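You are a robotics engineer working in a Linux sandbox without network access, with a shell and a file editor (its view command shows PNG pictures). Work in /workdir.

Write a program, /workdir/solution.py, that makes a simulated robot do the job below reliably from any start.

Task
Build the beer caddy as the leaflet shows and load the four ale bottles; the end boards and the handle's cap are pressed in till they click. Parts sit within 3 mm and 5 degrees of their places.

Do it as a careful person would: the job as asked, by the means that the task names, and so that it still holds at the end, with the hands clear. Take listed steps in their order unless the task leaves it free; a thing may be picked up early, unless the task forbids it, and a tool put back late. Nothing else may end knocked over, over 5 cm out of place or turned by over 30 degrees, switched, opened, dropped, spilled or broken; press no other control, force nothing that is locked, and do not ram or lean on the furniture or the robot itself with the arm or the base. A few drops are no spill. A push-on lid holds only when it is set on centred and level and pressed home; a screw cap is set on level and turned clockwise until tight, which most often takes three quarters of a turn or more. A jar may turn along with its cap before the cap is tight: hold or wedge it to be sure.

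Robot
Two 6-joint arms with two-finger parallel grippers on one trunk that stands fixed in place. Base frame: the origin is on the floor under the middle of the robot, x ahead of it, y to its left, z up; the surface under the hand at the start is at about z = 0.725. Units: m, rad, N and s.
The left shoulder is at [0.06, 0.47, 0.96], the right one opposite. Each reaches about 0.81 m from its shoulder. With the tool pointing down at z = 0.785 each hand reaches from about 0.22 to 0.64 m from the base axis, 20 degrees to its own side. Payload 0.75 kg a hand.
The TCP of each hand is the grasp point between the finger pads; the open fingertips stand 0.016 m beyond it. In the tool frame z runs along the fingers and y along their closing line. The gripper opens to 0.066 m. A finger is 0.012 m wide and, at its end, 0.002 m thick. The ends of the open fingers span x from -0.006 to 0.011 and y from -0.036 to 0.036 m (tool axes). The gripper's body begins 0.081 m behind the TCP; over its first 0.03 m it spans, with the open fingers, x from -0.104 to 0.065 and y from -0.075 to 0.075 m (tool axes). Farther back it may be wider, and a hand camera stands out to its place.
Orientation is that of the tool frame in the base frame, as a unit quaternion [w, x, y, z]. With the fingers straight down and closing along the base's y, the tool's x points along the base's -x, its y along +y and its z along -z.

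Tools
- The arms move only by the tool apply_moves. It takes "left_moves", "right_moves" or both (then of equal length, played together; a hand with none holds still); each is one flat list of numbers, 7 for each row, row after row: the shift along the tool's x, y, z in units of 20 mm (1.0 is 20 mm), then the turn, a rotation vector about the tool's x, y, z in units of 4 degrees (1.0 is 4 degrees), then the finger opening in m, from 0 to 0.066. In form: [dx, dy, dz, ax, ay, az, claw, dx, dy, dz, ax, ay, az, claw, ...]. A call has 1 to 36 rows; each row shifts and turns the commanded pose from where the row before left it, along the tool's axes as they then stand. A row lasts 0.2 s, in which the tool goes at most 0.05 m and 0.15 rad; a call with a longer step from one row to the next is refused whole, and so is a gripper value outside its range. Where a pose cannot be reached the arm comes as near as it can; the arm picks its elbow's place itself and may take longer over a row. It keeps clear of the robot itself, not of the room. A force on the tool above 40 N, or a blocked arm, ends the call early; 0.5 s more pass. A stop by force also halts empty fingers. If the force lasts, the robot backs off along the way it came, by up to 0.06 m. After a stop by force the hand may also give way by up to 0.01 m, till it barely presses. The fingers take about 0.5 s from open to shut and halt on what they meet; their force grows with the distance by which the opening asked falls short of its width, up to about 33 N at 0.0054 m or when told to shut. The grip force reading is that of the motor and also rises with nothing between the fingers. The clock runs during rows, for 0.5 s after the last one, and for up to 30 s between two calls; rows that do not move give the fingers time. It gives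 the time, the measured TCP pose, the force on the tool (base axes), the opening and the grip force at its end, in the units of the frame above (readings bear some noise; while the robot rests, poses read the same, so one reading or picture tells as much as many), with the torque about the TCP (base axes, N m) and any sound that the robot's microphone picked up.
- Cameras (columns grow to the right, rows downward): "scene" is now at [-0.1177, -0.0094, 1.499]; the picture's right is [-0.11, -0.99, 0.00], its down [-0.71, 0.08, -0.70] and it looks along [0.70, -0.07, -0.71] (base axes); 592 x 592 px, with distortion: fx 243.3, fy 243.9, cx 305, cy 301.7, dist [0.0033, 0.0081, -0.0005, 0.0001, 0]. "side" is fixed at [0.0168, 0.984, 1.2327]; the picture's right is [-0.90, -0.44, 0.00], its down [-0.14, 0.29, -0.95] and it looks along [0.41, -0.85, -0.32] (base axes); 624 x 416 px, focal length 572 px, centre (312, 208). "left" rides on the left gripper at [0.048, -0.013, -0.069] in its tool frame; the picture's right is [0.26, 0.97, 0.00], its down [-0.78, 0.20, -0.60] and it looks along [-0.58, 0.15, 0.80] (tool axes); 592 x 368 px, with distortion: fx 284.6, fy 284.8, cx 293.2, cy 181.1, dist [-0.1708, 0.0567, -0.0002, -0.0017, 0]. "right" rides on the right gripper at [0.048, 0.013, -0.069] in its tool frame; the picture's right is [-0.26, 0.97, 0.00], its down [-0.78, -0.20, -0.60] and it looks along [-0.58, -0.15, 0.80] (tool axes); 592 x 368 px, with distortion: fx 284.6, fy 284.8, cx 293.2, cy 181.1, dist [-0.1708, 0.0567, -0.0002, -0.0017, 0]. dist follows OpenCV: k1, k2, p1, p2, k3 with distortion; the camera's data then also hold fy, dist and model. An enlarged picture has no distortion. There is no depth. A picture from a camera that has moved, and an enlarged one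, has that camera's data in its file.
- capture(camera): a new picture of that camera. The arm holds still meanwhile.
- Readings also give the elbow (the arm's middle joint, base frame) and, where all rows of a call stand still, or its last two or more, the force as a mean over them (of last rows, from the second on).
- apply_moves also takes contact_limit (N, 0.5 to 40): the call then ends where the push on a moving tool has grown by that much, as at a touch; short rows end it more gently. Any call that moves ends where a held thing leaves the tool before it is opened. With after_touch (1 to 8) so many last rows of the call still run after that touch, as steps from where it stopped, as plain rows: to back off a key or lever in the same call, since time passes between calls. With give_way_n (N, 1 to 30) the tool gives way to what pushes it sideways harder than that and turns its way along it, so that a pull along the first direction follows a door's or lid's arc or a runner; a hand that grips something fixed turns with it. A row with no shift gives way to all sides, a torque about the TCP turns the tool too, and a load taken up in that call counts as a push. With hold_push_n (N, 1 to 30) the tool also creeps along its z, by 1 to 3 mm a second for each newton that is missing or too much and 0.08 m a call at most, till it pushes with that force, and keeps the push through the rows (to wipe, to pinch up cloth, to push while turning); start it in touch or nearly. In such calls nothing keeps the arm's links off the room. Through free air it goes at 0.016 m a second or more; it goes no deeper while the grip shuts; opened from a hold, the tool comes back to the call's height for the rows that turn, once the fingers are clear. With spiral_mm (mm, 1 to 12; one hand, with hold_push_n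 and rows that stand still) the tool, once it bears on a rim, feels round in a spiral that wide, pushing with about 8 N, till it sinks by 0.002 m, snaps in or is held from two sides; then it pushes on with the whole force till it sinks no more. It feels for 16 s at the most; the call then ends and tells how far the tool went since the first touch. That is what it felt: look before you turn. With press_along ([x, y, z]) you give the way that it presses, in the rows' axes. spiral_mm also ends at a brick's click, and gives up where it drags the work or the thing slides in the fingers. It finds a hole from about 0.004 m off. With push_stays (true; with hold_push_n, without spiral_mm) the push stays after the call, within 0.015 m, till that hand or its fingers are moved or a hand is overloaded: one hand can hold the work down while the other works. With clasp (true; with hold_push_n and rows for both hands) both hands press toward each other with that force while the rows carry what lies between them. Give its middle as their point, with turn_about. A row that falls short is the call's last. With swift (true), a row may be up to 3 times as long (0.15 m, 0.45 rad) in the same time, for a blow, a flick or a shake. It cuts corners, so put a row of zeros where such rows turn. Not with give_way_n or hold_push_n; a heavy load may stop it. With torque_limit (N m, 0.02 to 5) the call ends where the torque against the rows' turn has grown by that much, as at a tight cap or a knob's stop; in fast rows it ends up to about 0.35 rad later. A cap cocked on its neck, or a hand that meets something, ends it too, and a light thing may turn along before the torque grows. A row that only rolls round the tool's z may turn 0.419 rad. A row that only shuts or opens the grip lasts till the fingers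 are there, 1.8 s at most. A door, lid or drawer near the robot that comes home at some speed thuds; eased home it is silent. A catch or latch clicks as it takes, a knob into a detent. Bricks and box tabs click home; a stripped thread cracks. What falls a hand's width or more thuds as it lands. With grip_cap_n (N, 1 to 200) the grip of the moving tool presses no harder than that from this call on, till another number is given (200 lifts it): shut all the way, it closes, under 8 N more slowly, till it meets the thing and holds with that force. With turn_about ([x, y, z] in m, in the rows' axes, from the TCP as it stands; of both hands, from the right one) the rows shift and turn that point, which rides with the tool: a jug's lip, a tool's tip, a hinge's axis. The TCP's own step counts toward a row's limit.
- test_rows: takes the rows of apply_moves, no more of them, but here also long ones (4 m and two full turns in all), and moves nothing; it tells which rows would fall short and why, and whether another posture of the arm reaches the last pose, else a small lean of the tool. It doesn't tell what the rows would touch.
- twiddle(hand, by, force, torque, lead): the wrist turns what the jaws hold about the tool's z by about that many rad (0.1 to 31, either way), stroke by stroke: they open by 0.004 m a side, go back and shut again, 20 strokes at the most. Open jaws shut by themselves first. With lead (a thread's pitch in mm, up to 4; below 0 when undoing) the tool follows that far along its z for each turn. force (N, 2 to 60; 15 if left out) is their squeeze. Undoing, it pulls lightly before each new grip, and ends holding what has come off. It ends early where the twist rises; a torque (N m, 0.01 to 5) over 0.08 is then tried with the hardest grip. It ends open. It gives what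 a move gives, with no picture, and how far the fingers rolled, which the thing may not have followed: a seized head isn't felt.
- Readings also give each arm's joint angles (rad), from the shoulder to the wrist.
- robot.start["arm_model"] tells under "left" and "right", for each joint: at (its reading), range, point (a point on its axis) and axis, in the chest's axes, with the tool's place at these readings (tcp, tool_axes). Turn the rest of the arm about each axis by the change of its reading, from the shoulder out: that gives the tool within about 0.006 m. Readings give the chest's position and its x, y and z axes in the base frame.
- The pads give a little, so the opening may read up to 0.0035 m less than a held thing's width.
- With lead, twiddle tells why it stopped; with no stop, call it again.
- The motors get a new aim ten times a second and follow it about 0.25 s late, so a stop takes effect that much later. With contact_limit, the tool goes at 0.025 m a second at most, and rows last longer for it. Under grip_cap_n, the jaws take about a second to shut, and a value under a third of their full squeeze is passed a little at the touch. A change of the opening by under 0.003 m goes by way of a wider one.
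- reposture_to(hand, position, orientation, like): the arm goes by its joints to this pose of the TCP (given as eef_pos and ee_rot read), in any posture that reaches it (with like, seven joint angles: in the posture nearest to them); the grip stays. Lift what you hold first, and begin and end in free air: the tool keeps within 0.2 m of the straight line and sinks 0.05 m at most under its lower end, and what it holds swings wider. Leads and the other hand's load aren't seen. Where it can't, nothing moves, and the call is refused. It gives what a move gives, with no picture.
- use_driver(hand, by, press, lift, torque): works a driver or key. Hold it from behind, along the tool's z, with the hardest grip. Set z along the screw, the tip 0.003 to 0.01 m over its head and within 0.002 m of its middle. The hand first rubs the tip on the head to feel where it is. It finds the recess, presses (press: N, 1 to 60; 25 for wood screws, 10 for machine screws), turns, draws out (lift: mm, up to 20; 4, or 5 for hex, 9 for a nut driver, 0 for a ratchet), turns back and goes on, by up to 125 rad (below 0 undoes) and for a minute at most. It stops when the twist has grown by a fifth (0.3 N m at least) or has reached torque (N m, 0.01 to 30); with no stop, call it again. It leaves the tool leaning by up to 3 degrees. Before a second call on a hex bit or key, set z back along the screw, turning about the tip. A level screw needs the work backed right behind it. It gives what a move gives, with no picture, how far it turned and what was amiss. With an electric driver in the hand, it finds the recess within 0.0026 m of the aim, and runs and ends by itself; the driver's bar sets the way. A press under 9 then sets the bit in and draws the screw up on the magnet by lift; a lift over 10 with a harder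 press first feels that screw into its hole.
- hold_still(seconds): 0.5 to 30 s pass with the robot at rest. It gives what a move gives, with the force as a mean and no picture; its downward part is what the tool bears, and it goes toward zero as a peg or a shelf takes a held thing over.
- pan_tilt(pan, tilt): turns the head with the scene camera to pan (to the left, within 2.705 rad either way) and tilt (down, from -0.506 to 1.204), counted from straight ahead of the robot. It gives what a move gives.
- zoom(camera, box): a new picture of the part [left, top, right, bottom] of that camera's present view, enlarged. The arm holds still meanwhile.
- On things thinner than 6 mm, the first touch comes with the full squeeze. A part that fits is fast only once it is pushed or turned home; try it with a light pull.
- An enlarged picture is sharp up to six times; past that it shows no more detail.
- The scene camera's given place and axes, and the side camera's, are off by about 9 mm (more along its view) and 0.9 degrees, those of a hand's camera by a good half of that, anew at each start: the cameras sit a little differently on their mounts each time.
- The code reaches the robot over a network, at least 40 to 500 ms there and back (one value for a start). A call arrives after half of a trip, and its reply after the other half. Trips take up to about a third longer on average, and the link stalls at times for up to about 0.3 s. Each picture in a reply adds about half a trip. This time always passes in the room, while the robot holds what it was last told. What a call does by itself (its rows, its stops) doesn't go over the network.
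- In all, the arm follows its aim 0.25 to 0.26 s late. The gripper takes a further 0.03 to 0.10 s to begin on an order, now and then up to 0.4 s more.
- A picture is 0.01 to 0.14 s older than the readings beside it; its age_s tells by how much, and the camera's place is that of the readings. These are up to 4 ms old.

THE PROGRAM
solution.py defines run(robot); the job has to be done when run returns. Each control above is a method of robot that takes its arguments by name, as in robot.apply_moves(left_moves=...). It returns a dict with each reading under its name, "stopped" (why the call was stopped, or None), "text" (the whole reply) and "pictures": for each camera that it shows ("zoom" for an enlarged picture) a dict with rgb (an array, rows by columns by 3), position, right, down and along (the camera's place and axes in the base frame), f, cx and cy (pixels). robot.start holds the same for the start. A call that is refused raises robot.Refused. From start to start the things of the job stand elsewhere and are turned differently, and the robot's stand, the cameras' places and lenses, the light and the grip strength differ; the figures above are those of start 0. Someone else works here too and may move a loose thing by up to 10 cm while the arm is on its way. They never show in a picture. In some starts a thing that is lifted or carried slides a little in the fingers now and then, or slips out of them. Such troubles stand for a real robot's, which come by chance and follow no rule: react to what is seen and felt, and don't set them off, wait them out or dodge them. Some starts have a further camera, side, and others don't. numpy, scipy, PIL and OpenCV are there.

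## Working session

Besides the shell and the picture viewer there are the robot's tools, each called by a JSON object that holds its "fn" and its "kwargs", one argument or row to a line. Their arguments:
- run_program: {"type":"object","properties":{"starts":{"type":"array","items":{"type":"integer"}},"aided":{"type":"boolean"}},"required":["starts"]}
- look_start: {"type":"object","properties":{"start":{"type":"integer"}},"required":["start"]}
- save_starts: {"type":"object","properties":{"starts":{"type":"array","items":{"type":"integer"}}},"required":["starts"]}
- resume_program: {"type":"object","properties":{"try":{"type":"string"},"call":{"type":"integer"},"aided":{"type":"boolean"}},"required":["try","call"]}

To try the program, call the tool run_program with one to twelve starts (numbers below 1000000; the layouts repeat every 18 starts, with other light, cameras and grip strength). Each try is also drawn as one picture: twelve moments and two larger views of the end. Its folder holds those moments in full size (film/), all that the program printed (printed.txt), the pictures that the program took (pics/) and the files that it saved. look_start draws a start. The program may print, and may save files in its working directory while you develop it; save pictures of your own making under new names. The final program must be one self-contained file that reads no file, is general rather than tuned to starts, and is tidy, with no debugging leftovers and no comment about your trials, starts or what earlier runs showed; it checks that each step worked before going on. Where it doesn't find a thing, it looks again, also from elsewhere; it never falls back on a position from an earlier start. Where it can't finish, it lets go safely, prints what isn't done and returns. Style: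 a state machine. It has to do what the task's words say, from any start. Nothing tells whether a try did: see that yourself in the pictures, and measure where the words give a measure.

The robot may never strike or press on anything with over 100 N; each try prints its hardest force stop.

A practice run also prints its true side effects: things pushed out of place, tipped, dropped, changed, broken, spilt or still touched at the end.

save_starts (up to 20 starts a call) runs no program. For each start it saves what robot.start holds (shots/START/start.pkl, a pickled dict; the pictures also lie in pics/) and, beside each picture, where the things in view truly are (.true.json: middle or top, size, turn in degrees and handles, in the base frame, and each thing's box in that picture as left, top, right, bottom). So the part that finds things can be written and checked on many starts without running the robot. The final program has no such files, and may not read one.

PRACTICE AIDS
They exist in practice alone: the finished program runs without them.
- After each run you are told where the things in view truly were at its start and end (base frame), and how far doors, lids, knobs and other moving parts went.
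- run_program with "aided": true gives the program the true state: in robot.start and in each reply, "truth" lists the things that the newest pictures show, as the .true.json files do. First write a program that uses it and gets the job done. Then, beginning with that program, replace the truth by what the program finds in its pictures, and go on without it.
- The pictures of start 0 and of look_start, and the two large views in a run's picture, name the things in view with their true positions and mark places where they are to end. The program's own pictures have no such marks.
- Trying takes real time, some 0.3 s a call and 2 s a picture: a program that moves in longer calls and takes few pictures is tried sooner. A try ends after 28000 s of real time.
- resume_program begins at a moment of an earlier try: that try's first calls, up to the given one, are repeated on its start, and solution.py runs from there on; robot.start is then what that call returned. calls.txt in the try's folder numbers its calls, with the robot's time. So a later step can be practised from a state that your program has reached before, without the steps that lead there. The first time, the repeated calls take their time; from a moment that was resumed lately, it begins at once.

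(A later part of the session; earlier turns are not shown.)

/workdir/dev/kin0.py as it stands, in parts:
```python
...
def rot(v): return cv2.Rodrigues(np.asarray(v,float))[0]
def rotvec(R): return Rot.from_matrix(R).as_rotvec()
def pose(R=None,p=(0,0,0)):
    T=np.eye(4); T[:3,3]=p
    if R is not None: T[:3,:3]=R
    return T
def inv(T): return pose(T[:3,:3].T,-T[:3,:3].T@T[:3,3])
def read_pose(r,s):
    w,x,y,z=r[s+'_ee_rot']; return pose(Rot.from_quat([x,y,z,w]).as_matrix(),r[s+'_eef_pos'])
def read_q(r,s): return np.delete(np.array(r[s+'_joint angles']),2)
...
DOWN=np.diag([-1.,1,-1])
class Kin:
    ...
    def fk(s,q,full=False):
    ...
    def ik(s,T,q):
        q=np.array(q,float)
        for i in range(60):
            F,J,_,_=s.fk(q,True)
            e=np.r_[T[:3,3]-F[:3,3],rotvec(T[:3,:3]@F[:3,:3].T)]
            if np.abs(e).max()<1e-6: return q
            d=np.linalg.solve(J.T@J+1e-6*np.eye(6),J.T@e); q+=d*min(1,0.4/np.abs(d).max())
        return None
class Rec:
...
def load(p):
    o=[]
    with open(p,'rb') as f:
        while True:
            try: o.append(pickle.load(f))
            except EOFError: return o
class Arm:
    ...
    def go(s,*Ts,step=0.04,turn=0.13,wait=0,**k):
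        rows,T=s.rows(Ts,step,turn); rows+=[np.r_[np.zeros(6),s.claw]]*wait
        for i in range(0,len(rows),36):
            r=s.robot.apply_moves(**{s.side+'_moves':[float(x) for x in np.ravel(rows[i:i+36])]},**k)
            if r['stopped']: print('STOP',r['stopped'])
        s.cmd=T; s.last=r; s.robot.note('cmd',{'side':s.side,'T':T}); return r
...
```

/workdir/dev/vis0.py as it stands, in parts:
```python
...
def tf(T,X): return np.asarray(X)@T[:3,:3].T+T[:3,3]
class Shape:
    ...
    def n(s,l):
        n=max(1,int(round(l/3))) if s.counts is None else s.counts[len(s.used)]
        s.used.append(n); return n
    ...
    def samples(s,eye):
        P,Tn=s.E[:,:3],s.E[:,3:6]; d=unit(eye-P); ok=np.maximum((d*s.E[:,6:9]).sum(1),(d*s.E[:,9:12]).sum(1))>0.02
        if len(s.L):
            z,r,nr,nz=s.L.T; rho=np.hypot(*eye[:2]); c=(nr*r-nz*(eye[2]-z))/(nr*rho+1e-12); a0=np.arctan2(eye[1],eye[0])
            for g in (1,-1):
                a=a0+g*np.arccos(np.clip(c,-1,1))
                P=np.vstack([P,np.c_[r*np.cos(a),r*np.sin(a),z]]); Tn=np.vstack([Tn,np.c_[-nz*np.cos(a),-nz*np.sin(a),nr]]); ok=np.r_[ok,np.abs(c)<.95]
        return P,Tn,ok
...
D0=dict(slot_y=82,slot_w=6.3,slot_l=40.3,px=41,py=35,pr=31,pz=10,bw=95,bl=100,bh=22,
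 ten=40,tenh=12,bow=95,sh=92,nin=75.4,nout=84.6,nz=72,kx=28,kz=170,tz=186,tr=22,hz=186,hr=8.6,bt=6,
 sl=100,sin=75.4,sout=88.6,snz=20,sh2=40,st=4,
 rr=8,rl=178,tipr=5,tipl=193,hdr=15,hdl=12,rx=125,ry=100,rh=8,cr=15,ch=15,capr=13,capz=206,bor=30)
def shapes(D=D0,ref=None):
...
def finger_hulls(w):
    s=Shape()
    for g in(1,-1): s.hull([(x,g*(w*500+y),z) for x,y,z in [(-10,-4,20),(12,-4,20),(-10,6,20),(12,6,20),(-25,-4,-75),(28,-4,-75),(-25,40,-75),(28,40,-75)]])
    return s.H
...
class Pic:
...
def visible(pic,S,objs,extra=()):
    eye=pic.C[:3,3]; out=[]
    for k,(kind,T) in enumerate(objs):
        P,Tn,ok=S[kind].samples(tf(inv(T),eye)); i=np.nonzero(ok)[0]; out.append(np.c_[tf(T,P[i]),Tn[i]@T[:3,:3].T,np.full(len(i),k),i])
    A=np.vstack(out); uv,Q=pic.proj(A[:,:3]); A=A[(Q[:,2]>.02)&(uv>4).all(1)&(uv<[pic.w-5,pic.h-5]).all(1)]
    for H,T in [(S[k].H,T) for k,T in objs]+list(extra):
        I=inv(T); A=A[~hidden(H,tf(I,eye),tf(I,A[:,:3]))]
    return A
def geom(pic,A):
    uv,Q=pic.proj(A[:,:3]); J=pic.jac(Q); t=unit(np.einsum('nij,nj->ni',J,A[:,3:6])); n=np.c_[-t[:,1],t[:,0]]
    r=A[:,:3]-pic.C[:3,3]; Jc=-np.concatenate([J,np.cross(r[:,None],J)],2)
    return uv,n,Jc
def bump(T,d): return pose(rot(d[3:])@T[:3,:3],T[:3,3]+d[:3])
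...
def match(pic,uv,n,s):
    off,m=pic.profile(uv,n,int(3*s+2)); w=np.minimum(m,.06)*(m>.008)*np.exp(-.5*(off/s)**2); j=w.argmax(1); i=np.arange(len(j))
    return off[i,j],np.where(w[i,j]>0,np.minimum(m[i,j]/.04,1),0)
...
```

View /workdir/pics/m.png

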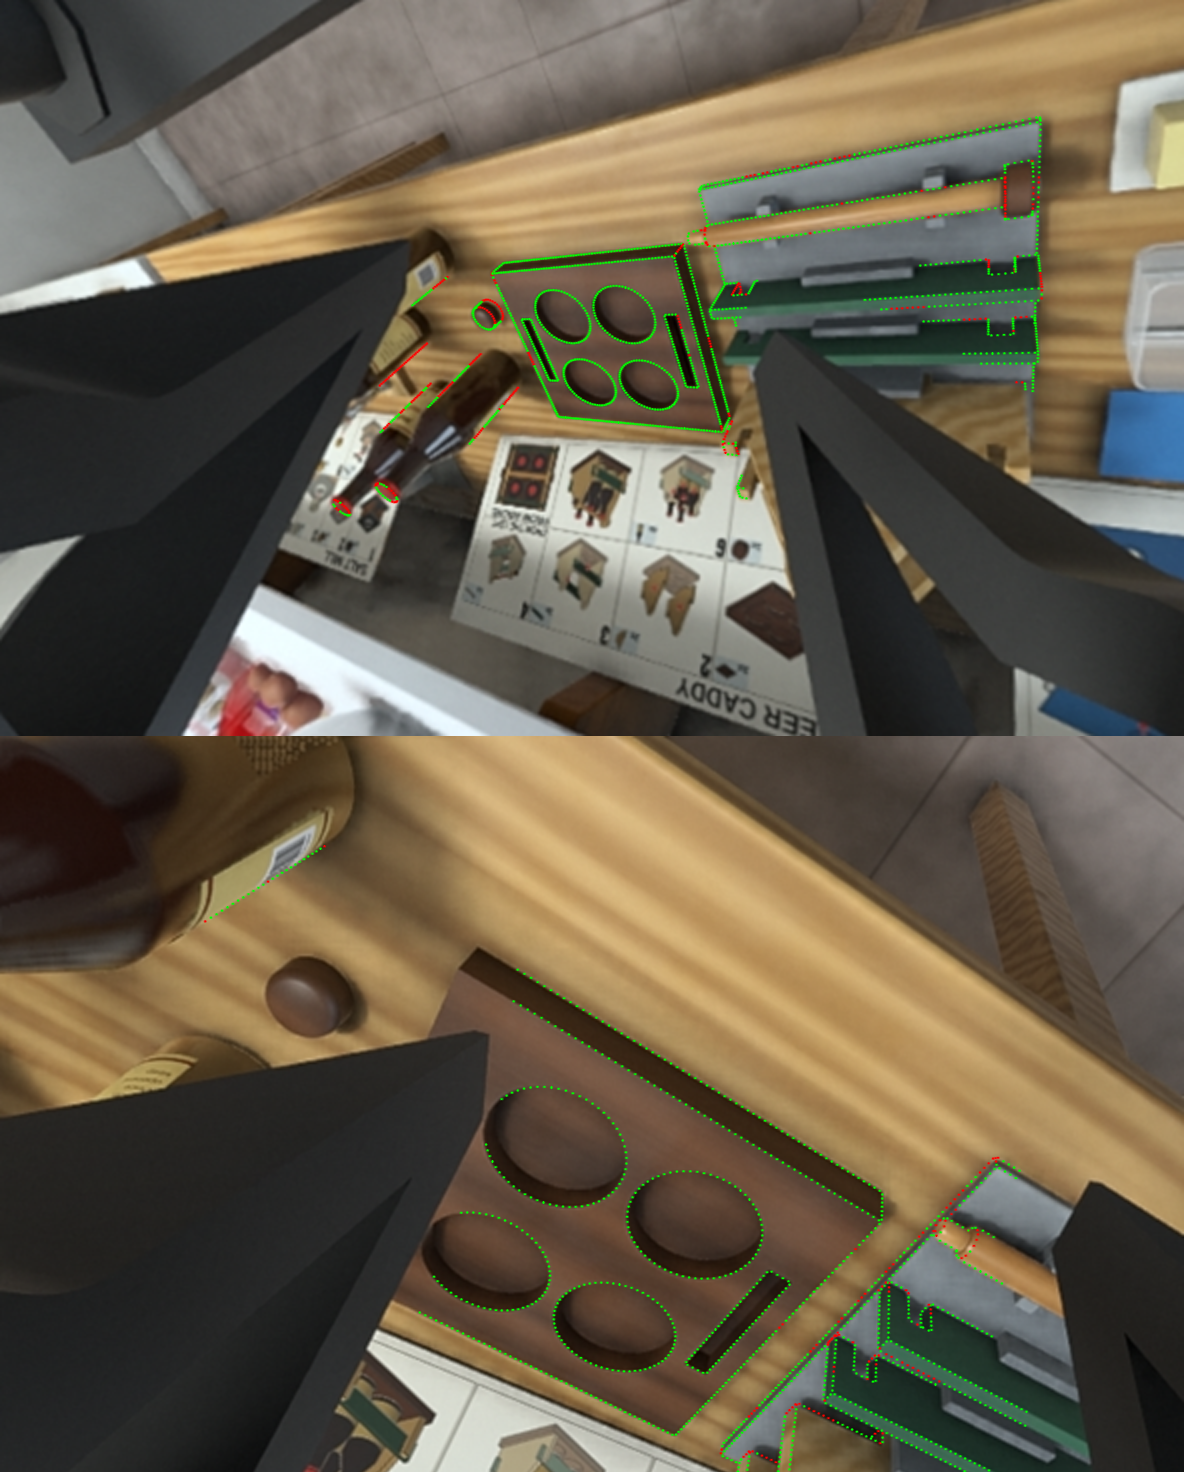

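```bash
cd /workdir/dev; cat > ba.py <<'EOF'
from vis0 import *
ALL=pickle.load(open('fit1.pkl','rb')); D=dict(D0); keys=[k for k in D]
nP=len(keys)
for st,(objs,V,start) in ALL.items():
    for v in V: v['pic']=None
T0={st:[T.copy() for k,T in ALL[st][0]] for st in ALL}
for it in range(5):
    S=shapes(D); dS=[shapes({**D,k:D[k]+.1},S) for k in keys]
    dep={kind:[j for j in range(nP) if np.abs(dS[j][kind].E-S[kind].E).sum()+np.abs(dS[j][kind].L-S[kind].L).sum()>0] for kind in S}
    N=nP+sum(6*len(ALL[st][0]) for st in ALL); HH=np.zeros((N,N)); g=np.zeros(N); o=nP; keep=[]; rr=[]
    for st,(objs,V,start) in ALL.items():
        for v in V:
            if v['q']<.5: continue
            pic=Pic(v['p']); pic.C=v['C']; c=v['cam']
            extra=[(finger_hulls(.066),pic.C@inv(v['C0'])@read_pose(v['last'],c))] if c in('left','right') else []
            A=visible(pic,S,objs,extra); uv,n,J=geom(pic,A); s=[2.5,1.8,1.2,1,1][it]; r,w=match(pic,uv,n,s); Hc=np.einsum('ni,nij->nj',n,J)
            dd=uv[:,None]-uv[None]; dn=np.abs((dd*n[:,None]).sum(2)); close=((dd**2).sum(2)<25)&(dn>.7); w=w*~close.any(1)
            H=np.zeros((len(A),N))
            for k,(kind,T) in enumerate(objs):
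                m=A[:,6]==k; i=A[m,7].astype(int); G=-Hc[m,:3]
                H[m,o+6*k:o+6*k+6]=np.c_[G,np.cross(A[m,:3]-T[:3,3],G)]
                e=tf(inv(T),pic.C[:3,3]); P0=S[kind].samples(e)[0][i]
                for j in dep[kind]: H[m,j]=(((dS[j][kind].samples(e)[0][i]-P0)@T[:3,:3].T)*G).sum(1)/.1
            W=w/(1+(r/(.6*s))**2)**2/.5**2; rr.append(np.median(np.abs(r[w>.5])))
            Ci=np.linalg.inv(Hc.T@(Hc*W[:,None])+np.eye(6)*1e3); B=Hc.T@(H*W[:,None]); gc=Hc.T@(W*r); v['cov']=Ci
            HH+=H.T@(H*W[:,None])-B.T@Ci@B; g+=H.T@(W*r)-B.T@Ci@gc; keep.append((v,Ci,B,gc))
        for k,(kind,T) in enumerate(objs):
            sg=np.array([.0004,.0004,.00005,.0005,.0005,.006]) if kind not in('handle',) else np.array([.0004,.002,.0004,.01,.01,.006])
            if kind=='board': sg[3:5]=.003
            e=np.r_[T0[st][k][:3,3]-T[:3,3],rotvec(T0[st][k][:3,:3]@T[:3,:3].T)]; sl=slice(o+6*k,o+6*k+6); HH[sl,sl]+=np.diag(1/sg**2); g[sl]+=e/sg**2
        o+=6*len(objs)
    for j,k in enumerate(keys):
        sg=.003 if k in('bw','bl') else 2; HH[j,j]+=1/sg**2; g[j]+=(D0[k]-D[k])/sg**2
    Cv=np.linalg.inv(HH); d=Cv@g
    for v,Ci,B,gc in keep: v['C']=bump(v['C'],Ci@(gc-B@d))
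    for j,k in enumerate(keys): D[k]+=d[j]
    o=nP
    for st,(objs,V,start) in ALL.items():
        for k,(kind,T) in enumerate(objs): objs[k]=(kind,bump(T,d[o:o+6])); o+=6
    print(it,np.median(rr))
print({k:round(float(D[k]),2) for k in keys})
for st,(objs,V,start) in ALL.items():
    R=[T for k,T in objs if k=='rack'][0]
    for k,T in objs:
        if k in('slat','board','handle'): M=inv(R)@T; print(st,k,np.round(M[:3,3]*1e3,1),np.round(np.degrees(rotvec(M[:3,:3])),2))
pickle.dump(ALL,open('fit2.pkl','wb'))
EOF
time OMP_NUM_THREADS=1 python3 ba.py
cat > kfit.py <<'EOF'
from vis0 import *
from scipy.optimize import least_squares
np.set_printoptions(suppress=True,linewidth=200)
ALL=pickle.load(open('fit2.pkl','rb'))
for st,(objs,V,start) in ALL.items():
    for side in('left','right'):
        kin=Kin(start,side); vs=[v for v in V if v['cam']==side and v['kind']=='capture' and v['q']>.6]
        zs=[V[V.index(v)+1] if False else V[[id(x) for x in V].index(id(v))+1] for v in vs]
        E=[read_pose(v['last'],side) for v in vs]; M=inv(E[0])@vs[0]['C0']
        Ms=np.array([inv(e)@v['C0'] for e,v in zip(E,vs)])
        Q=[kin.ik(e,read_q(v['last'],side)) for e,v in zip(E,vs)]
        dq=np.array(Q)-[read_q(v['last'],side) for v in vs]
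        def res(x,w=True):
            o=[]
            for q,v in zip(Q,vs):
                C=kin.fk(q+x[:6])@bump(M,x[6:12]); o.append(np.r_[(v['C']-C)[:3,3]*1e3,np.degrees(rotvec(v['C'][:3,:3]@C[:3,:3].T))])
            o=np.array(o)
            return np.r_[(o/[1,1,1,.2,.2,.2]).ravel(),x[:6]/.05,x[6:9]/.004,x[9:12]/.006] if w else o
        s=least_squares(res,np.zeros(12)); x=s.x
        print(st,side,'dq(ik-read)',np.round(dq.mean(0),4),np.round(dq.std(0),4),'M sd',np.round(Ms[:,:3,3].std(0)*1e3,2),np.round(M[:3,3]*1e3,1))
        print('   off',np.round(np.degrees(x[:6]),2),'mount',np.round(x[6:9]*1e3,1),np.round(np.degrees(x[9:]),2),'rms',np.round(res(x,False).std(0),2),'mean',np.round(res(x,False).mean(0),2))
        print('   zoom vs capture',np.round(np.median([np.abs(np.r_[(a['C']-b['C'])[:3,3]*1e3,np.degrees(rotvec(a['C'][:3,:3]@b['C'][:3,:3].T))]) for a,b in zip(vs,zs)],0),2))
        print('   cmd-read',np.round(np.abs([kin.ik(v['cmd'],q)-q for v,q in zip(vs,Q)]).mean(0),4),np.round(np.mean([kin.ik(v['cmd'],q)-q for v,q in zip(vs,Q)],0),4))
EOF
python3 kfit.py
```

```text
0 0.2793016582727432
1 0.18632184341549873
2 0.16674543917179108
3 0.15712909400463104
4 0.15182213485240936
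{'slot_y': 82.0, 'slot_w': 6.3, 'slot_l': 40.3, 'px': 41.0, 'py': 35.0, 'pr': 31.0, 'pz': 10.0, 'bw': 94.99, 'bl': 100.01, 'bh': 21.12, 'ten': 39.79, 'tenh': 12.86, 'bow': 94.31, 'sh': 91.33, 'nin': 73.49, 'nout': 83.88, 'nz': 71.1, 'kx': 28.8, 'kz': 169.34, 'tz': 184.79, 'tr': 23.11, 'hz': 184.99, 'hr': 8.53, 'bt': 6.04, 'sl': 99.39, 'sin': 75.15, 'sout': 88.98, 'snz': 19.69, 'sh2': 38.49, 'st': 3.88, 'rr': 7.91, 'rl': 179.45, 'tipr': 5.03, 'tipl': 193.0, 'hdr': 14.62, 'hdl': 11.5, 'rx': 124.79, 'ry': 99.68, 'rh': 6.38, 'cr': 14.76, 'ch': 14.15, 'capr': 13.11, 'capz': 205.1, 'bor': 30.0}
7 slat [-40.3   0.1   8.3] [-0.04  0.05 -0.04]
7 slat [4.7 0.  8.2] [-0.03  0.02 -0.06]
7 handle [-95.3  84.3  25.5] [9.005e+01 6.000e-02 0.000e+00]
7 board [51.6 -0.2  8.1] [5.000e-02 7.000e-02 8.997e+01]
7 board [ 1.018e+02 -1.000e-01  8.000e+00] [-0.000e+00 -4.000e-02  8.999e+01]
13 slat [-40.3  -0.6   8. ] [-0.02 -0.06 -0.02]
13 slat [ 4.7 -0.6  8. ] [-0.03 -0.07 -0.07]
13 handle [-95.3  84.6  25.4] [9.029e+01 6.000e-02 1.000e-01]
13 board [52.1 -0.7  8. ] [-0.09 -0.22 89.84]
13 board [101.9  -1.    8.1] [-1.100e-01 -5.000e-02  8.975e+01]
14 slat [-39.9   0.3   7.9] [-0.03  0.07 -0.09]
14 slat [5.  0.2 7.9] [-0.03  0.03 -0.08]
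14 handle [-95.   84.3  25.4] [9.031e+01 9.000e-02 2.000e-02]
14 board [52.1 -0.3  7.9] [-1.900e-01  6.000e-02  8.985e+01]
14 board [102.   -0.2   7.9] [-9.000e-02 -1.000e-02  8.981e+01]
7 left dq(ik-read) [-0.0001 -0.0005  0.      0.0001  0.0004 -0.0002] [0.0008 0.0012 0.0016 0.0012 0.0014 0.001 ] M sd [0.2  0.28 0.12] [ 47.2 -13.  -70.2]
   off [ 0.19 -0.04  0.14  0.02 -0.65 -0.93] mount [ 7.  -1.7 -1. ] [0.52 0.26 0.01] rms [1.03 1.74 1.04 0.2  0.2  0.14] mean [-0.13  0.08  0.04  0.   -0.01  0.02]
   zoom vs capture [0.68 0.8  0.56 0.11 0.12 0.08]
   cmd-read [0.0039 0.0124 0.0096 0.0067 0.006  0.0067] [ 0.0038 -0.0057  0.0018 -0.0062 -0.0022  0.0047]
7 right dq(ik-read) [ 0.0003 -0.0002 -0.0004 -0.0005  0.0004  0.0006] [0.0006 0.0021 0.0039 0.0008 0.0024 0.0015] M sd [0.25 0.33 0.17] [ 48.1  12.5 -69.3]
   off [ 0.55  0.11 -0.27 -0.91 -0.13 -6.31] mount [ 2.3  3.2 -1.7] [ 0.01  0.16 -0.11] rms [0.76 1.04 0.79 0.1  0.14 0.09] mean [-0.43 -0.06 -0.16 -0.   -0.04 -0.03]
   zoom vs capture [0.28 0.57 0.67 0.09 0.07 0.05]
   cmd-read [0.0162 0.0297 0.033  0.0333 0.0136 0.0875] [ 0.0009 -0.0282  0.0086  0.0333 -0.0038 -0.0868]
13 left dq(ik-read) [ 0.0006 -0.     -0.0003 -0.0004  0.0003  0.0007] [0.0007 0.0009 0.0017 0.0009 0.0012 0.001 ] M sd [0.22 0.45 0.22] [ 47.6 -13.4 -70.3]
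   off [ 0.46 -0.34  0.46 -0.01 -1.3   3.1 ] mount [-2.1 -1.2 -2.9] [ 0.49 -0.12 -0.03] rms [0.55 1.27 1.15 0.13 0.13 0.09] mean [-0.38  0.16 -0.18 -0.02 -0.04  0.03]
   zoom vs capture [0.69 0.79 1.15 0.12 0.17 0.06]
   cmd-read [0.0064 0.0104 0.0135 0.0054 0.004  0.0069] [ 0.0056  0.0016 -0.0105 -0.0038  0.0014  0.0032]
13 right dq(ik-read) [ 0.0001  0.0003 -0.0001 -0.      0.0002  0.    ] [0.0007 0.0009 0.0013 0.0009 0.0011 0.0013] M sd [0.35 0.2  0.21] [ 47.6  13.  -69. ]
   off [ 0.99  0.55 -0.31 -2.68  0.36 -4.5 ] mount [-5.2  0.1 -0.6] [ 0.39  0.11 -0.07] rms [2.46 2.43 1.76 0.34 0.29 0.14] mean [ 0.21  0.78  0.26 -0.09 -0.02 -0.06]
   zoom vs capture [1.16 1.11 0.9  0.17 0.16 0.07]
   cmd-read [0.0047 0.0101 0.0104 0.0064 0.0055 0.0077] [-0.0012 -0.0003 -0.0002  0.0061 -0.0023 -0.0023]
14 left dq(ik-read) [-0.0006 -0.0003  0.0012  0.0004 -0.0012 -0.0008] [0.0007 0.0011 0.0026 0.0011 0.0021 0.0012] M sd [0.19 0.58 0.52] [ 47.5 -13.1 -70.3]
   off [-1.92  1.34 -1.86  2.67  3.86  0.16] mount [-1.8 -0.5  6.1] [-0.31  0.55  0.  ] rms [1.08 1.58 1.78 0.28 0.26 0.24] mean [ 0.49 -0.1   0.27  0.03  0.07 -0.06]
   zoom vs capture [1.27 0.89 1.45 0.11 0.25 0.09]
   cmd-read [0.0044 0.0119 0.012  0.0057 0.0073 0.0056] [ 0.0035 -0.0032 -0.0014 -0.0056  0.0005  0.0034]
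14 right dq(ik-read) [-0.      0.0004  0.0005  0.0001 -0.0007  0.0002] [0.0007 0.0009 0.0014 0.001  0.0012 0.0011] M sd [0.29 0.25 0.18] [ 47.4  12.9 -69. ]
   off [-0.07  0.98 -1.45 -1.03  2.54 -2.84] mount [0.2 2.2 0.6] [-0.08  0.37 -0.05] rms [1.12 1.64 2.24 0.23 0.14 0.16] mean [ 0.79  0.27  0.39 -0.04  0.11  0.04]
   zoom vs capture [0.95 1.12 0.44 0.16 0.15 0.14]
   cmd-read [0.0056 0.0123 0.0122 0.0052 0.0058 0.0055] [ 0.0031 -0.0025 -0.0021 -0.003  -0.0013  0.0002]
real	2m33.303s
user	2m21.592s
sys	0m8.692s
```

```bash
cd /workdir/dev; cat > cm.py <<'EOF'
from vis0 import *
np.set_printoptions(suppress=True,linewidth=200)
L=load('/workdir/runs/005_start7/log.pkl'); start=L[0][2]; std=set(start)|{'truth'}
kin={s:Kin(start,s) for s in('left','right')}; i=0
for n,k,r in L[1:]:
    if n=='apply_moves': last=r; nr=len(list(k.values())[0])//7
    if n=='cmd':
        s=k['side']; E=read_pose(last,s); q=kin[s].ik(E,read_q(last,s)); qc=kin[s].ik(k['T'],q); i+=1
        ex={a:b for a,b in last.items() if a not in std and 'allow' not in a and 'mean' not in a}
        J=kin[s].fk(q,True)[1]; tau=J.T@np.r_[last[s+'_ft_force'],last[s+'_wrist_torque']]
        if i<36: print(s[0],nr,last['time_s'],np.round((k['T']-E)[:3,3]*1e3,1),np.round((qc-q)*1e3),np.round(tau,2),ex or '')
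EOF
python3 cm.py
```

```text
l 10 2.6 [-0.7  0.1  3.1] [ 15.  -3.  -8. -20.   8.  10.] [ 0.13  0.1  -0.41  0.03 -0.34 -0.  ] 
r 11 5.3 [2.3 0.8 1.1] [ -7.   7. -11.  12.   2.   1.] [ 0.07 -0.05 -0.02  0.01  0.04 -0.07] 
l 7 7.4 [ 0.5 -3.7 -3.7] [12. 15. -4. -5. -5.  4.] [-0.   -0.4  -0.45  0.1  -0.03  0.01] 
l 4 9.0 [ 1.4 -3.9  0.7] [  8.  15. -21.  -4.   8.   7.] [0.33 0.19 0.67 0.08 0.34 0.  ] 
l 3 10.3 [ 3.4 -1.6 -0.4] [  0.   9. -11.  -5.  -3.  -2.] [ 0.38  0.63  1.05 -0.11  0.43 -0.  ] 
l 5 12.1 [-2.8 -1.5  3.1] [10. -8.  0. -7. -4.  9.] [ 0.01 -0.27 -1.02  0.17 -0.55 -0.07] 
l 3 13.4 [-2.6  0.1  0.7] [ 7. -4.  0. -7.  4.  9.] [-0.36  0.02 -0.76  0.01 -0.59 -0.02] 
l 4 14.9 [ 0.3 -3.5  0. ] [  5.  16. -24.  -3.  11.   9.] [ 0.03  0.06  0.74 -0.09  0.64 -0.08] 
l 6 16.9 [-0.6 -0.4 -2.3] [  2.  -5.  18.  -2. -13.   8.] [-0.22  0.96  1.31 -0.06  1.05 -0.06] 
l 7 19.1 [-2.8  0.2  7.5] [  6. -17.   7.  -5.  -7.   9.] [-0.11  0.03 -0.84 -0.09 -0.56 -0.01] 
l 14 22.7 [-0.5  0.1 -0.6] [  3.  -8.  17.  -5. -10.  -4.] [0.13 0.64 0.83 0.12 0.68 0.02] 
l 3 24.0 [-4.7  1.   7.1] [  6. -20.   9.   4.  -2.  -6.] [-0.07 -0.65 -1.32 -0.01 -0.99  0.04] 
l 4 25.6 [-1.7  2.2  5.7] [ -1. -12.  -0.   1.   4.  -4.] [ 0.27 -0.57 -1.08  0.13 -0.68 -0.02] 
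l 5 27.6 [-0.   0.4  0.7] [  1. -18.  30.  -6. -20.  -0.] [ 0.22  1.08  1.13 -0.05  0.82 -0.06] 
l 7 29.8 [-1.9  2.7  7.7] [  1. -24.  12.  -9.  -4.  -4.] [ 0.34 -0.25 -0.85  0.24 -0.86  0.01] 
l 5 31.5 [0.1 2.  6.9] [ -1. -16.   1.  -7.   0.  -2.] [ 0.21  0.31 -0.79  0.24 -0.83  0.05] 
l 5 33.2 [-0.7  2.4  6.4] [  3. -19.   8. -14.  -3.   0.] [-0.13 -0.31 -1.08 -0.08 -0.64  0.06] 
l 4 34.8 [-0.1  1.   5.1] [  5. -11.   2. -16.   1.  11.] [ 0.23 -0.33 -1.15 -0.08 -0.68  0.  ] 
l 8 37.1 [-1.2  2.   3. ] [  1. -14.   8.  -8.  -4.  17.] [-0.22  0.41 -0.38 -0.1  -0.52 -0.01] 
l 4 38.7 [-1.5  0.1  0.5] [ 10.   1.  -3. -10.  10.  12.] [-0.13 -0.02 -0.7  -0.14 -0.48 -0.06] 
l 5 40.4 [ 0.6 -0.2 -4.4] [ 2.  8.  4. -6. -6. 12.] [-0.06 -0.41 -0.36 -0.08 -0.01 -0.05] 
l 3 41.8 [ 2.6 -1.1  1.4] [  3.   7. -13. -11.   3.  13.] [ 0.1   0.48  0.9   0.08  0.35 -0.02] 
l 7 44.0 [ 2.4 -1.1  0.8] [  1.   4. -11.  -5.  -2.   2.] [ 0.65  0.2   0.91 -0.1   0.6  -0.  ] 
l 16 47.9 [-1.2  2.4  8.7] [ -0. -24.  10.  -7.  -6.   1.] [-0.02 -0.21 -0.98  0.03 -0.65  0.03] 
l 19 52.5 [-2.3  0.6  2.2] [  9.  -7.  -1. -14.   7.  15.] [ 0.23 -0.19 -0.63  0.15 -0.35 -0.04] 
r 8 54.7 [0.9 5.1 5.9] [ -2.   4. -17.  27.   7. -12.] [ 0.03  0.17  0.44 -0.09  0.19  0.02] 
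r 4 56.3 [3.  1.3 6.3] [-11.   4. -17.  26.   5.   4.] [ 0.17 -0.24  0.43 -0.1   0.43 -0.03] 
r 4 57.8 [1.7 2.6 6.9] [ -3.  -3. -14.  16.  -0.  -8.] [-0.01  0.08  0.81 -0.16  0.62  0.07] 
r 4 59.3 [-1.2 -1.7  8. ] [-12. -17.  -4.  15.   6. -12.] [ 0.04  0.11 -0.75  0.19 -0.56  0.01] 
r 4 61.0 [-1.2  0.7  5.2] [ -6.  -7.  -7.  17.   7. -18.] [-0.04  0.08 -0.01  0.07 -0.06  0.05] 
r 4 62.5 [-3.  -0.2  4.5] [ -6. -15.  -3.  18.   4.   1.] [-0.33 -0.09 -0.62 -0.29 -0.36 -0.03] 
r 4 64.1 [0.3 2.5 1.2] [ -5.   0.  -7.  16.  -5. -13.] [-0.01 -0.52 -0.11 -0.01  0.28  0.03] 
r 4 65.6 [ 0.1 -0.   8.5] [ -7. -24.  -4.  13.  -9.  -9.] [-0.08 -0.14 -0.96 -0.31 -0.5  -0.04] 
r 8 68.0 [2.1 2.6 8.2] [-14.  -6. -23.  23.   0.  -6.] [-0.26  0.43  0.59 -0.11  0.16 -0.06] 
r 6 69.9 [2.5 1.9 8.5] [-13.   3. -26.  29.  11.   4.] [-0.02 -0.04  0.71 -0.16  0.57 -0.02] 
```

```bash
cd /workdir/dev; sed -i 's/if i<36:/if i>=36:/' cm.py; python3 cm.py; cat > cm2.py <<'EOF'
from vis0 import *
from scipy.optimize import least_squares
np.set_printoptions(suppress=True,linewidth=200)
for st in (13,14):
  L=load(f'/workdir/runs/005_start{st}/log.pkl'); start=L[0][2]
  for side in('left','right'):
    kin=Kin(start,side); E0=read_pose(start,side); D=[]
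    for n,k,r in L[1:]:
        if n=='apply_moves': last=r
        if n=='cmd' and k['side']==side:
            E=read_pose(last,side); q=kin.ik(E,read_q(last,side)); J=kin.fk(q,True)[1]
            D.append((inv(E0)@k['T'],q,J.T@np.r_[last[side+'_ft_force'],last[side+'_wrist_torque']]))
    Q=np.array([d[1] for d in D]); dq=np.diff(np.vstack([read_q(start,side),Q]),axis=0); sg=np.clip(dq/.01,-1,1)
    def lag(x): return np.array([kin.ik(bump(E0,x[:6])@M,q)-q for M,q,t in D])
    s=least_squares(lambda x:(lag(x)-sg*x[6:]).ravel(),np.zeros(12),diff_step=1e-3,x_scale=.01,jac=lambda x:np.array([((lag(x+e)-sg*(x+e)[6:])-(lag(x)-sg*x[6:])).ravel()/1e-3 for e in np.eye(12)*1e-3]).T)
    print(st,side,'x0',np.round(s.x[:6]*1e3,1),'to DOWN',np.round(rotvec(DOWN@E0[:3,:3].T)*1e3,1),'dead',np.round(s.x[6:]*1e3,1),'rms',np.round(s.fun.reshape(-1,6).std(0)*1e3,1))
    if st==13 and side=='left':
        for a,b,d in zip(lag(s.x),dq,D): print(np.round(a*1e3),np.round(b,2),np.round(d[2],2))
EOF
python3 cm2.py
```

```text
r 4 71.6 [3.2 0.5 8.6] [-11.  -1. -24.  19.  10.  -4.] [-0.1   0.82  1.18 -0.17  0.61  0.03] 
r 5 73.3 [ 1.1  1.7 11.2] [ -9.  -9. -13.  29.  -4.  -3.] [-0.14  0.88  1.34 -0.4   0.91 -0.02] 
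r 5 75.0 [-4.  -1.9 17.2] [ -6. -31.  -7.  23.   7.  -0.] [-0.25 -0.35 -1.13 -0.01 -0.84 -0.03] 
r 5 76.9 [-1.7  0.7 10.1] [ -6. -56.  81.  21. -49. -24.] [ 0.14 -0.33  0.03  0.06  0.33  0.06] 
r 5 78.8 [-2.6  1.4 15.5] [ -5. -25.  -7.  29.   6. -13.] [-0.32  0.05 -0.79  0.03 -0.55  0.01] 
r 5 80.5 [-0.4 -1.4  6.8] [-19. -13.  -0.  30.  12. -24.] [-0.22 -0.22 -0.97  0.19 -0.51  0.  ] 
r 6 82.5 [1.7 4.8 7.6] [ -4.   1. -20.  24.   8. -16.] [0.37 0.04 0.7  0.1  0.43 0.02] 
r 5 84.2 [ 3.9 -0.8  6.8] [-14.   4. -28.  19.  12. -13.] [0.17 0.51 1.09 0.07 0.65 0.01] 
r 4 85.7 [1.8 1.4 5.9] [ -8.   1. -18.  24.   5.  -5.] [ 0.21  0.19  0.8  -0.01  0.66  0.04] 
r 7 87.9 [-2.5  1.5 13.1] [ -2. -21. -10.  18.   6.  -7.] [-0.13 -0.21 -1.02 -0.03 -0.77  0.  ] 
r 11 90.8 [1.7 2.5 8.3] [ -4.  -2. -21.  18.   0. -13.] [-0.15  0.64  0.92  0.03  0.57  0.02] 
r 21 93.0 [-158.3   14.2   39. ] [  188.  -408.   376.   278.  -125. -1718.] [ 0.4   0.08 -0.77  0.4  -0.54  0.36] {'right hand out of reach, approached as far as the arm can': 'row 7 (row 7: joint 6 at its end (1 is at the shoulder); short by 0.004 m and 0.052 rad)'}
r 8 93.9 [-104.8 -294.6   49.2] [ -704.  -400.   184.   237.   714. -3219.] [ 0.65  0.18 -0.78  0.46 -0.61  0.36] {'right hand out of reach, approached as far as the arm can': 'row 1 (row 1: joint 6 at its end (1 is at the shoulder); short by 0.028 m and 0.087 rad)'}
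13 left x0 [ 0.8  1.1  1.2 -7.2 -0.4  3.3] to DOWN [-20. -10.   4.] dead [3.6 9.3 8.7 2.  1.8 5.5] rms [3.2 8.1 8.6 5.3 5.5 6.1]
[-5. -5. -6. -9.  6. -7.] [-0.99 -0.63  0.69  0.02 -0.07 -0.98] [ 0.08 -0.03 -0.52  0.08 -0.33  0.02]
[  7.   6. -15.   3.  -3.  -1.] [ 0.64  0.65 -0.37  0.6  -0.31 -0.19] [ 0.14  0.33  1.21 -0.34  0.75  0.03]
[  5. -13.   4.  -2.  -4.   7.] [ 0.07 -0.2   0.2  -0.28 -0.07  0.4 ] [-0.24  0.32 -0.62 -0.02 -0.63 -0.03]
[  3. -11. -11.   2.  -5.   1.] [ 0.1  -0.09 -0.01 -0.05  0.17  0.05] [ 0.01  0.66  0.62 -0.09  0.09 -0.06]
[-5. -6.  4.  5. -3. -5.] [-0.11 -0.25  0.24  0.14 -0.22 -0.27] [-0.01  0.16 -0.65  0.14 -0.5   0.02]
[  5.   8. -11.  -0.  -3.  -8.] [ 0.14  0.01 -0.2  -0.1   0.29 -0.1 ] [0.36 0.36 0.74 0.08 0.29 0.02]
[  0.  17. -28.  -6.   2.   5.] [-0.11  0.22 -0.19 -0.32 -0.   -0.34] [0.04 0.26 0.88 0.04 0.51 0.  ]
[ -1.  11. -23.   2.   5.   0.] [ 0.1   0.13 -0.12  0.    0.19  0.01] [-0.38  0.16  0.84 -0.19  0.54 -0.03]
[  1. -12.   3.  -1.  -3.   5.] [ 0.   -0.12  0.2  -0.04 -0.3   0.31] [-0.12  0.1  -0.76 -0.08 -0.58 -0.  ]
[  1. -15.  19.   7. -21.  -9.] [ 0.04 -0.05  0.22  0.07 -0.26 -0.04] [-0.15 -0.42 -1.12 -0.02 -0.54  0.03]
[  2.  -6. -22.   4.   0.  -9.] [ 0.18 -0.17 -0.01 -0.19  0.25 -0.24] [-0.17  0.49  0.36 -0.05 -0.09  0.02]
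[  1.   9. -16.   3.  -2.   3.] [ 0.06  0.24 -0.19 -0.21  0.06  0.33] [-0.16  0.07  0.79  0.11  0.52 -0.04]
[-7. 10.  2.  4. -3. -8.] [-0.41 -0.02  0.05  0.6  -0.13 -0.72] [-0.16 -0.43 -0.5  -0.06 -0.13 -0.03]
[ -3.   5. -11.  -8.  -4.   4.] [-0.04  0.23 -0.26 -0.32  0.17 -0.49] [0.16 0.17 0.93 0.17 0.64 0.  ]
[  7. -23.  16.  -9.  -9.  18.] [ 0.21 -0.04  0.12 -0.21 -0.26  0.17] [ 0.28  0.2  -0.96 -0.04 -0.83 -0.04]
[-7. -1. -4.  3. -4.  6.] [-0.19  0.18 -0.36  0.54  0.34  0.13] [ 0.09  0.14  0.86 -0.08  0.69 -0.01]
[ 4. -2.  2. -5. -6.  2.] [ 0.01  0.22 -0.5  -0.04  0.35  0.82] [-0.16  0.84  1.17 -0.17  0.88  0.  ]
[  5. -24.   6.  -4. -14.   7.] [ 0.27 -0.18  0.12 -0.07 -0.07  0.43] [ 0.15  1.    0.68  0.03  0.1  -0.05]
[  5. -27.  16.   5. -11.  10.] [ 0.05 -0.06  0.15  0.11 -0.23  0.76] [-0.11  0.07 -0.91 -0.01 -0.98 -0.04]
[ 1. -9. -6.  3. -3.  2.] [-0.2  -0.35  0.74  0.28 -0.61 -0.52] [-0.66 -0.21 -0.92 -0.02 -0.57  0.02]
[  7. -14.   6.  -2.  -0.   9.] [ 0.04 -0.21  0.11 -0.16  0.07  0.23] [-0.06 -0.05 -0.72  0.06 -0.51 -0.05]
[ -1.   6. -22.  12.   3.  -6.] [ 0.4   0.58 -0.5  -0.65 -0.22  1.31] [-0.53  0.6   1.1  -0.03  0.65 -0.01]
[-10.  -0.  -4.  -3.  -6. -11.] [-0.64 -0.11  0.11  0.42  0.25 -3.89] [ 0.43 -0.12  0.47  0.18  0.45  0.05]
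[  2.  -7.  -7. -12.   2.  20.] [-0.61 -0.61  0.43 -0.09  0.54  1.81] [-0.05 -0.14 -0.4  -0.05 -0.21 -0.02]
13 right x0 [ 1.1 -0.3  2.1 -1.1 -7.  -2.2] to DOWN [ 10. -20.  -4.] dead [ 3.1  6.6  6.2 -0.1  0.9  5.8] rms [ 4.4  8.8 11.2  3.9  6.5  5.3]Traceback (most recent call last):
  File "/workdir/dev/cm2.py", line 15, in <module>
    s=least_squares(lambda x:(lag(x)-sg*x[6:]).ravel(),np.zeros(12),diff_step=1e-3,x_scale=.01,jac=lambda x:np.array([((lag(x+e)-sg*(x+e)[6:])-(lag(x)-sg*x[6:])).ravel()/1e-3 for e in np.eye(12)*1e-3]).T)
    return func(*args, **kwargs)
    vector_fun = VectorFunction(
        fun_wrapped,
    ...<6 lines>...
        workers=workers
    )
    self.J = jac(xp_copy(self.x))
             ~~~^^^^^^^^^^^^^^^^^
    return self.f(x, *self.args, **self.kwargs)
           ~~~~~~^^^^^^^^^^^^^^^^^^^^^^^^^^^^^^
  File "/workdir/dev/cm2.py", line 15, in <lambda>
    s=least_squares(lambda x:(lag(x)-sg*x[6:]).ravel(),np.zeros(12),diff_step=1e-3,x_scale=.01,jac=lambda x:np.array([((lag(x+e)-sg*(x+e)[6:])-(lag(x)-sg*x[6:])).ravel()/1e-3 for e in np.eye(12)*1e-3]).T)
                                                                                                                        ~~~^^^^^
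  File "/workdir/dev/cm2.py", line 14, in lag
    def lag(x): return np.array([kin.ik(bump(E0,x[:6])@M,q)-q for M,q,t in D])
                                 ~~~~~~~~~~~~~~~~~~~~~~~~~~^~
TypeError: unsupported operand type(s) for -: 'NoneType' and 'float'
```

```bash
cd /workdir; cat > solution.py <<'EOF'
import sys; sys.path.insert(0,'/workdir/dev')
from kin0 import *
np.set_printoptions(suppress=True,linewidth=200)
def run(robot):
    robot=Rec(robot); a=Arm(robot,'left'); kin=a.kin
    def st(tag,r):
        E=read_pose(r,'left'); q=kin.ik(E,read_q(r,'left')); qc=kin.ik(a.cmd,q)
        print(tag,'p',np.round((E-T0)[:3,3]*1e3,1),'q',np.round((q-q0)*1e3),'qc',np.round((qc-q0)*1e3),r['left_ft_force'],r['left_wrist_torque'],r['stopped'] or '')
    T0=pose(DOWN,[0.385,0.03,1.0]); r=a.go(T0,wait=3); q0=kin.ik(T0,read_q(r,'left')); st('start',r)
    A=np.array([.007,.012,.012,.006,.006,.01])
    def dither(q,n=8,k=1): return [kin.fk(q+A*k*(-1)**i*(1-.4*i/n)) for i in range(n)]+[kin.fk(q)]
    for j in range(6):
        for g in (1,-1):
            e=np.eye(6)[j]*.06*g
            st(f'j{j} from {g}',a.go(kin.fk(q0+e),kin.fk(q0+e),kin.fk(q0+e/2),T0,wait=3))
    st('dither',a.go(*dither(q0)))
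    for d in ([-.1,0,0],[0,.2,0],[0,0,.1]):
        st('out',a.go(pose(DOWN,T0[:3,3]+d))); st('back',a.go(T0)); st('dither',a.go(*dither(q0)))
    a.go(pose(rot([0,0,1.2])@DOWN,T0[:3,3]+[0,.2,0])); a.go(pose(DOWN,T0[:3,3]+[0,.2,0])); st('loop',a.go(T0)); st('dither',a.go(*dither(q0)))
    for d in ([1,0,0],[1,1,0],[1,1,1],[0,0,0]):
        st(f'fine {d}',a.go(*dither(kin.ik(pose(DOWN,T0[:3,3]+np.array(d)/1e3),q0))))
    a.claw=0
    T0=pose(DOWN,[0.385,0.03,.76]); r=a.go(T0,wait=3); q0=kin.ik(T0,read_q(r,'left')); st('low',r); st('dither',a.go(*dither(q0)))
    for d in ([0,0,-10],[0,0,-20],[0,0,-25],[0,0,-30],[0,0,-35],[0,0,-40],[8,0,-40],[-8,0,-40],[0,8,-40],[0,-8,-40],[0,0,0]):
        st(f'press {d}',a.go(*dither(kin.ik(pose(DOWN,T0[:3,3]+np.array(d)/1e3),q0),6)))
    r=a.go(pose(DOWN,T0[:3,3]-[0,0,.05]),step=.005,contact_limit=5); print(r['text']); st('contact',r)
    r=robot.apply_moves(left_moves=[0,0,0,0,0,0,0]*15,hold_push_n=20); print(r['text']); st('hold',r)
    r=robot.apply_moves(left_moves=[0,0,0,0,0,0,0]*3); st('zero',r)
    r=robot.apply_moves(left_moves=[0,0,-1,0,0,0,0]+[0]*7*3); st('up20',r)
EOF
```

```text
(no output)
```

{"fn": "run_program", "kwargs": {
  "starts": [7]
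}}

```text
start 7: the program crashed; ended at 39 s after 21 calls; force stops 0; side effects: none; picture: runs/006_start7/film.png
truly, at the start (base frame, m): caddy base middle [0.513, -0.034, 0.736], turned -91.0 degrees; caddy slat middle [0.458, 0.198, 0.753], turned -89.0 degrees; caddy slat middle [0.503, 0.198, 0.753], turned -89.0 degrees; caddy handle middle [0.403, 0.191, 0.751], turned 1.0 degrees; ale bottle middle [0.391, -0.219, 0.828], turned 72.0 degrees; ale bottle middle [0.479, -0.319, 0.828], turned -75.0 degrees; ale bottle middle [0.549, -0.206, 0.828], turned 41.0 degrees; ale bottle middle [0.599, -0.333, 0.828], turned -80.0 degrees; caddy end board middle [0.55, 0.199, 0.837], turned 1.0 degrees; caddy end board middle [0.6, 0.2, 0.837], turned 1.0 degrees; handle end cap middle [0.472, -0.182, 0.734], turned 79.0 degrees; salt mill base middle [0.55, -0.645, 0.766], turned -90.0 degrees; mill drawer middle [0.428, -0.52, 0.746], turned -90.0 degrees; mill hopper middle [0.44, -0.425, 0.752], turned -90.0 degrees; burr ring middle [0.565, -0.525, 0.735], turned -90.0 degrees; parts rack middle [0.498, 0.198, 0.745], turned -89.0 degrees
truly, at the end (base frame, m): caddy base middle [0.513, -0.034, 0.736], turned -91.0 degrees; caddy slat middle [0.458, 0.198, 0.753], turned -89.0 degrees; caddy slat middle [0.503, 0.198, 0.753], turned -89.0 degrees; caddy handle middle [0.403, 0.191, 0.751], turned 1.0 degrees; ale bottle middle [0.391, -0.219, 0.828], turned 72.0 degrees; ale bottle middle [0.479, -0.319, 0.828], turned -75.0 degrees; ale bottle middle [0.549, -0.206, 0.828], turned 41.0 degrees; ale bottle middle [0.599, -0.333, 0.828], turned -80.0 degrees; caddy end board middle [0.55, 0.199, 0.837], turned 1.0 degrees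; caddy end board middle [0.6, 0.2, 0.837], turned 1.0 degrees; handle end cap middle [0.472, -0.182, 0.734], turned 79.0 degrees; salt mill base middle [0.55, -0.645, 0.766], turned -90.0 degrees; mill drawer middle [0.428, -0.52, 0.746], turned -90.0 degrees; parts rack middle [0.498, 0.198, 0.745], turned -89.0 degrees; mill hopper middle [0.44, -0.425, 0.752], turned -90.0 degrees; leaflet middle [0.731, -0.036, 0.829], turned -87.0 degrees
.2] [0.02, 0.01, -0.04] 
j3 from 1 p [ 0.1 -0.2  0.1] q [ -3.  17. -32.  10.  22.   1.] qc [ 0.  0. -0.  0.  0.  0.] [-1.0, 0.8, -1.8] [0.0, 0.03, 0.0] 
j3 from -1 p [ 1.4  0.6 -1.3] q [ -3.  17. -27.   1.  19.   1.] qc [ 0.  0. -0.  0.  0.  0.] [-1.4, 2.5, -1.6] [0.01, -0.03, 0.03] 
j4 from 1 p [ 2.  -0.6 -1.4] q [ -3.  15. -24.   2.  10.   2.] qc [ 0.  0. -0.  0.  0.  0.] [1.8, -1.5, 1.5] [0.01, 0.03, -0.01] 
j4 from -1 p [ 1.4 -1.  -6.1] q [-2. 11. -1.  4. -6.  3.] qc [ 0.  0. -0.  0.  0.  0.] [1.7, -1.9, -0.2] [-0.01, -0.07, -0.02] 
j5 from 1 p [ 1.8  0.  -2. ] q [ -3.  17. -25.   1.  13.   5.] qc [ 0.  0. -0.  0.  0.  0.] [-1.7, 0.2, 0.0] [-0.01, -0.06, 0.01] 
j5 from -1 p [ 1.7 -0.2 -2.1] q [ -3.  17. -26.   1.  14. -10.] qc [ 0.  0. -0.  0.  0.  0.] [1.4, -2.0, 1.6] [0.01, 0.01, -0.06] 
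dither p [ 1.1 -1.2 -3. ] q [ -2.  16. -19.   5.   7.   3.] qc [ 0. -0.  0. -0. -0. -0.] [1.3, -1.5, 0.8] [0.05, 0.0, -0.01] 
out p [-99.1  -2.   -5.8] q [ 163. -283.  521.    1. -226.  159.] qc [ 164. -302.  533.    0. -231.  163.] [1.0, -3.7, 0.9] [0.01, 0.03, -0.04] 
back p [-0.6  1.   0.1] q [-0. -5. 10.  0. -2. 10.] qc [ 0.  0. -0.  0.  0.  0.] [-2.5, 3.0, -0.1] [-0.01, -0.03, 0.03] 
dither p [ 0.3 -1.2 -6.8] q [ 0. 11.  2.  1. -5.  1.] qc [-0. -0.  0. -0. -0. -0.] [2.8, -4.8, 0.9] [0.03, 0.0, 0.02] 
out p [  1.7 198.   -2.7] q [-302. -618. 1020.   11. -398. -298.] qc [-299. -631. 1028.   -0. -398. -299.] [1.7, -1.8, 0.1] [0.0, 0.01, 0.06] 
back p [-0.9  1.5  0.2] q [ -4. -13.  23.   9.  -9.  -7.] qc [ 0.  0. -0.  0.  0.  0.] [-2.5, 2.9, -1.7] [0.02, 0.03, -0.03] 
dither p [ 0.6 -0.3 -3.1] q [ -2.  17. -22.   3.  14.   1.] qc [ 0. -0.  0. -0. -0. -0.] [-2.4, 3.3, -1.0] [-0.07, 0.02, -0.01] 
Traceback (most recent call last):
  File "solution.py", line 18, in run
    st('out',a.go(pose(DOWN,T0[:3,3]+d))); st('back',a.go(T0)); st('dither',a.go(*dither(q0)))
    ~~^^^^^^^^^^^^^^^^^^^^^^^^^^^^^^^^^^^
  File "solution.py", line 8, in st
    print(tag,'p',np.round((E-T0)[:3,3]*1e3,1),'q',np.round((q-q0)*1e3),'qc',np.round((qc-q0)*1e3),r['left_ft_force'],r['left_wrist_torque'],r['stopped'] or '')
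                                                                                       ~~^~~
TypeError: unsupported operand type(s) for -: 'NoneType' and 'float'
```

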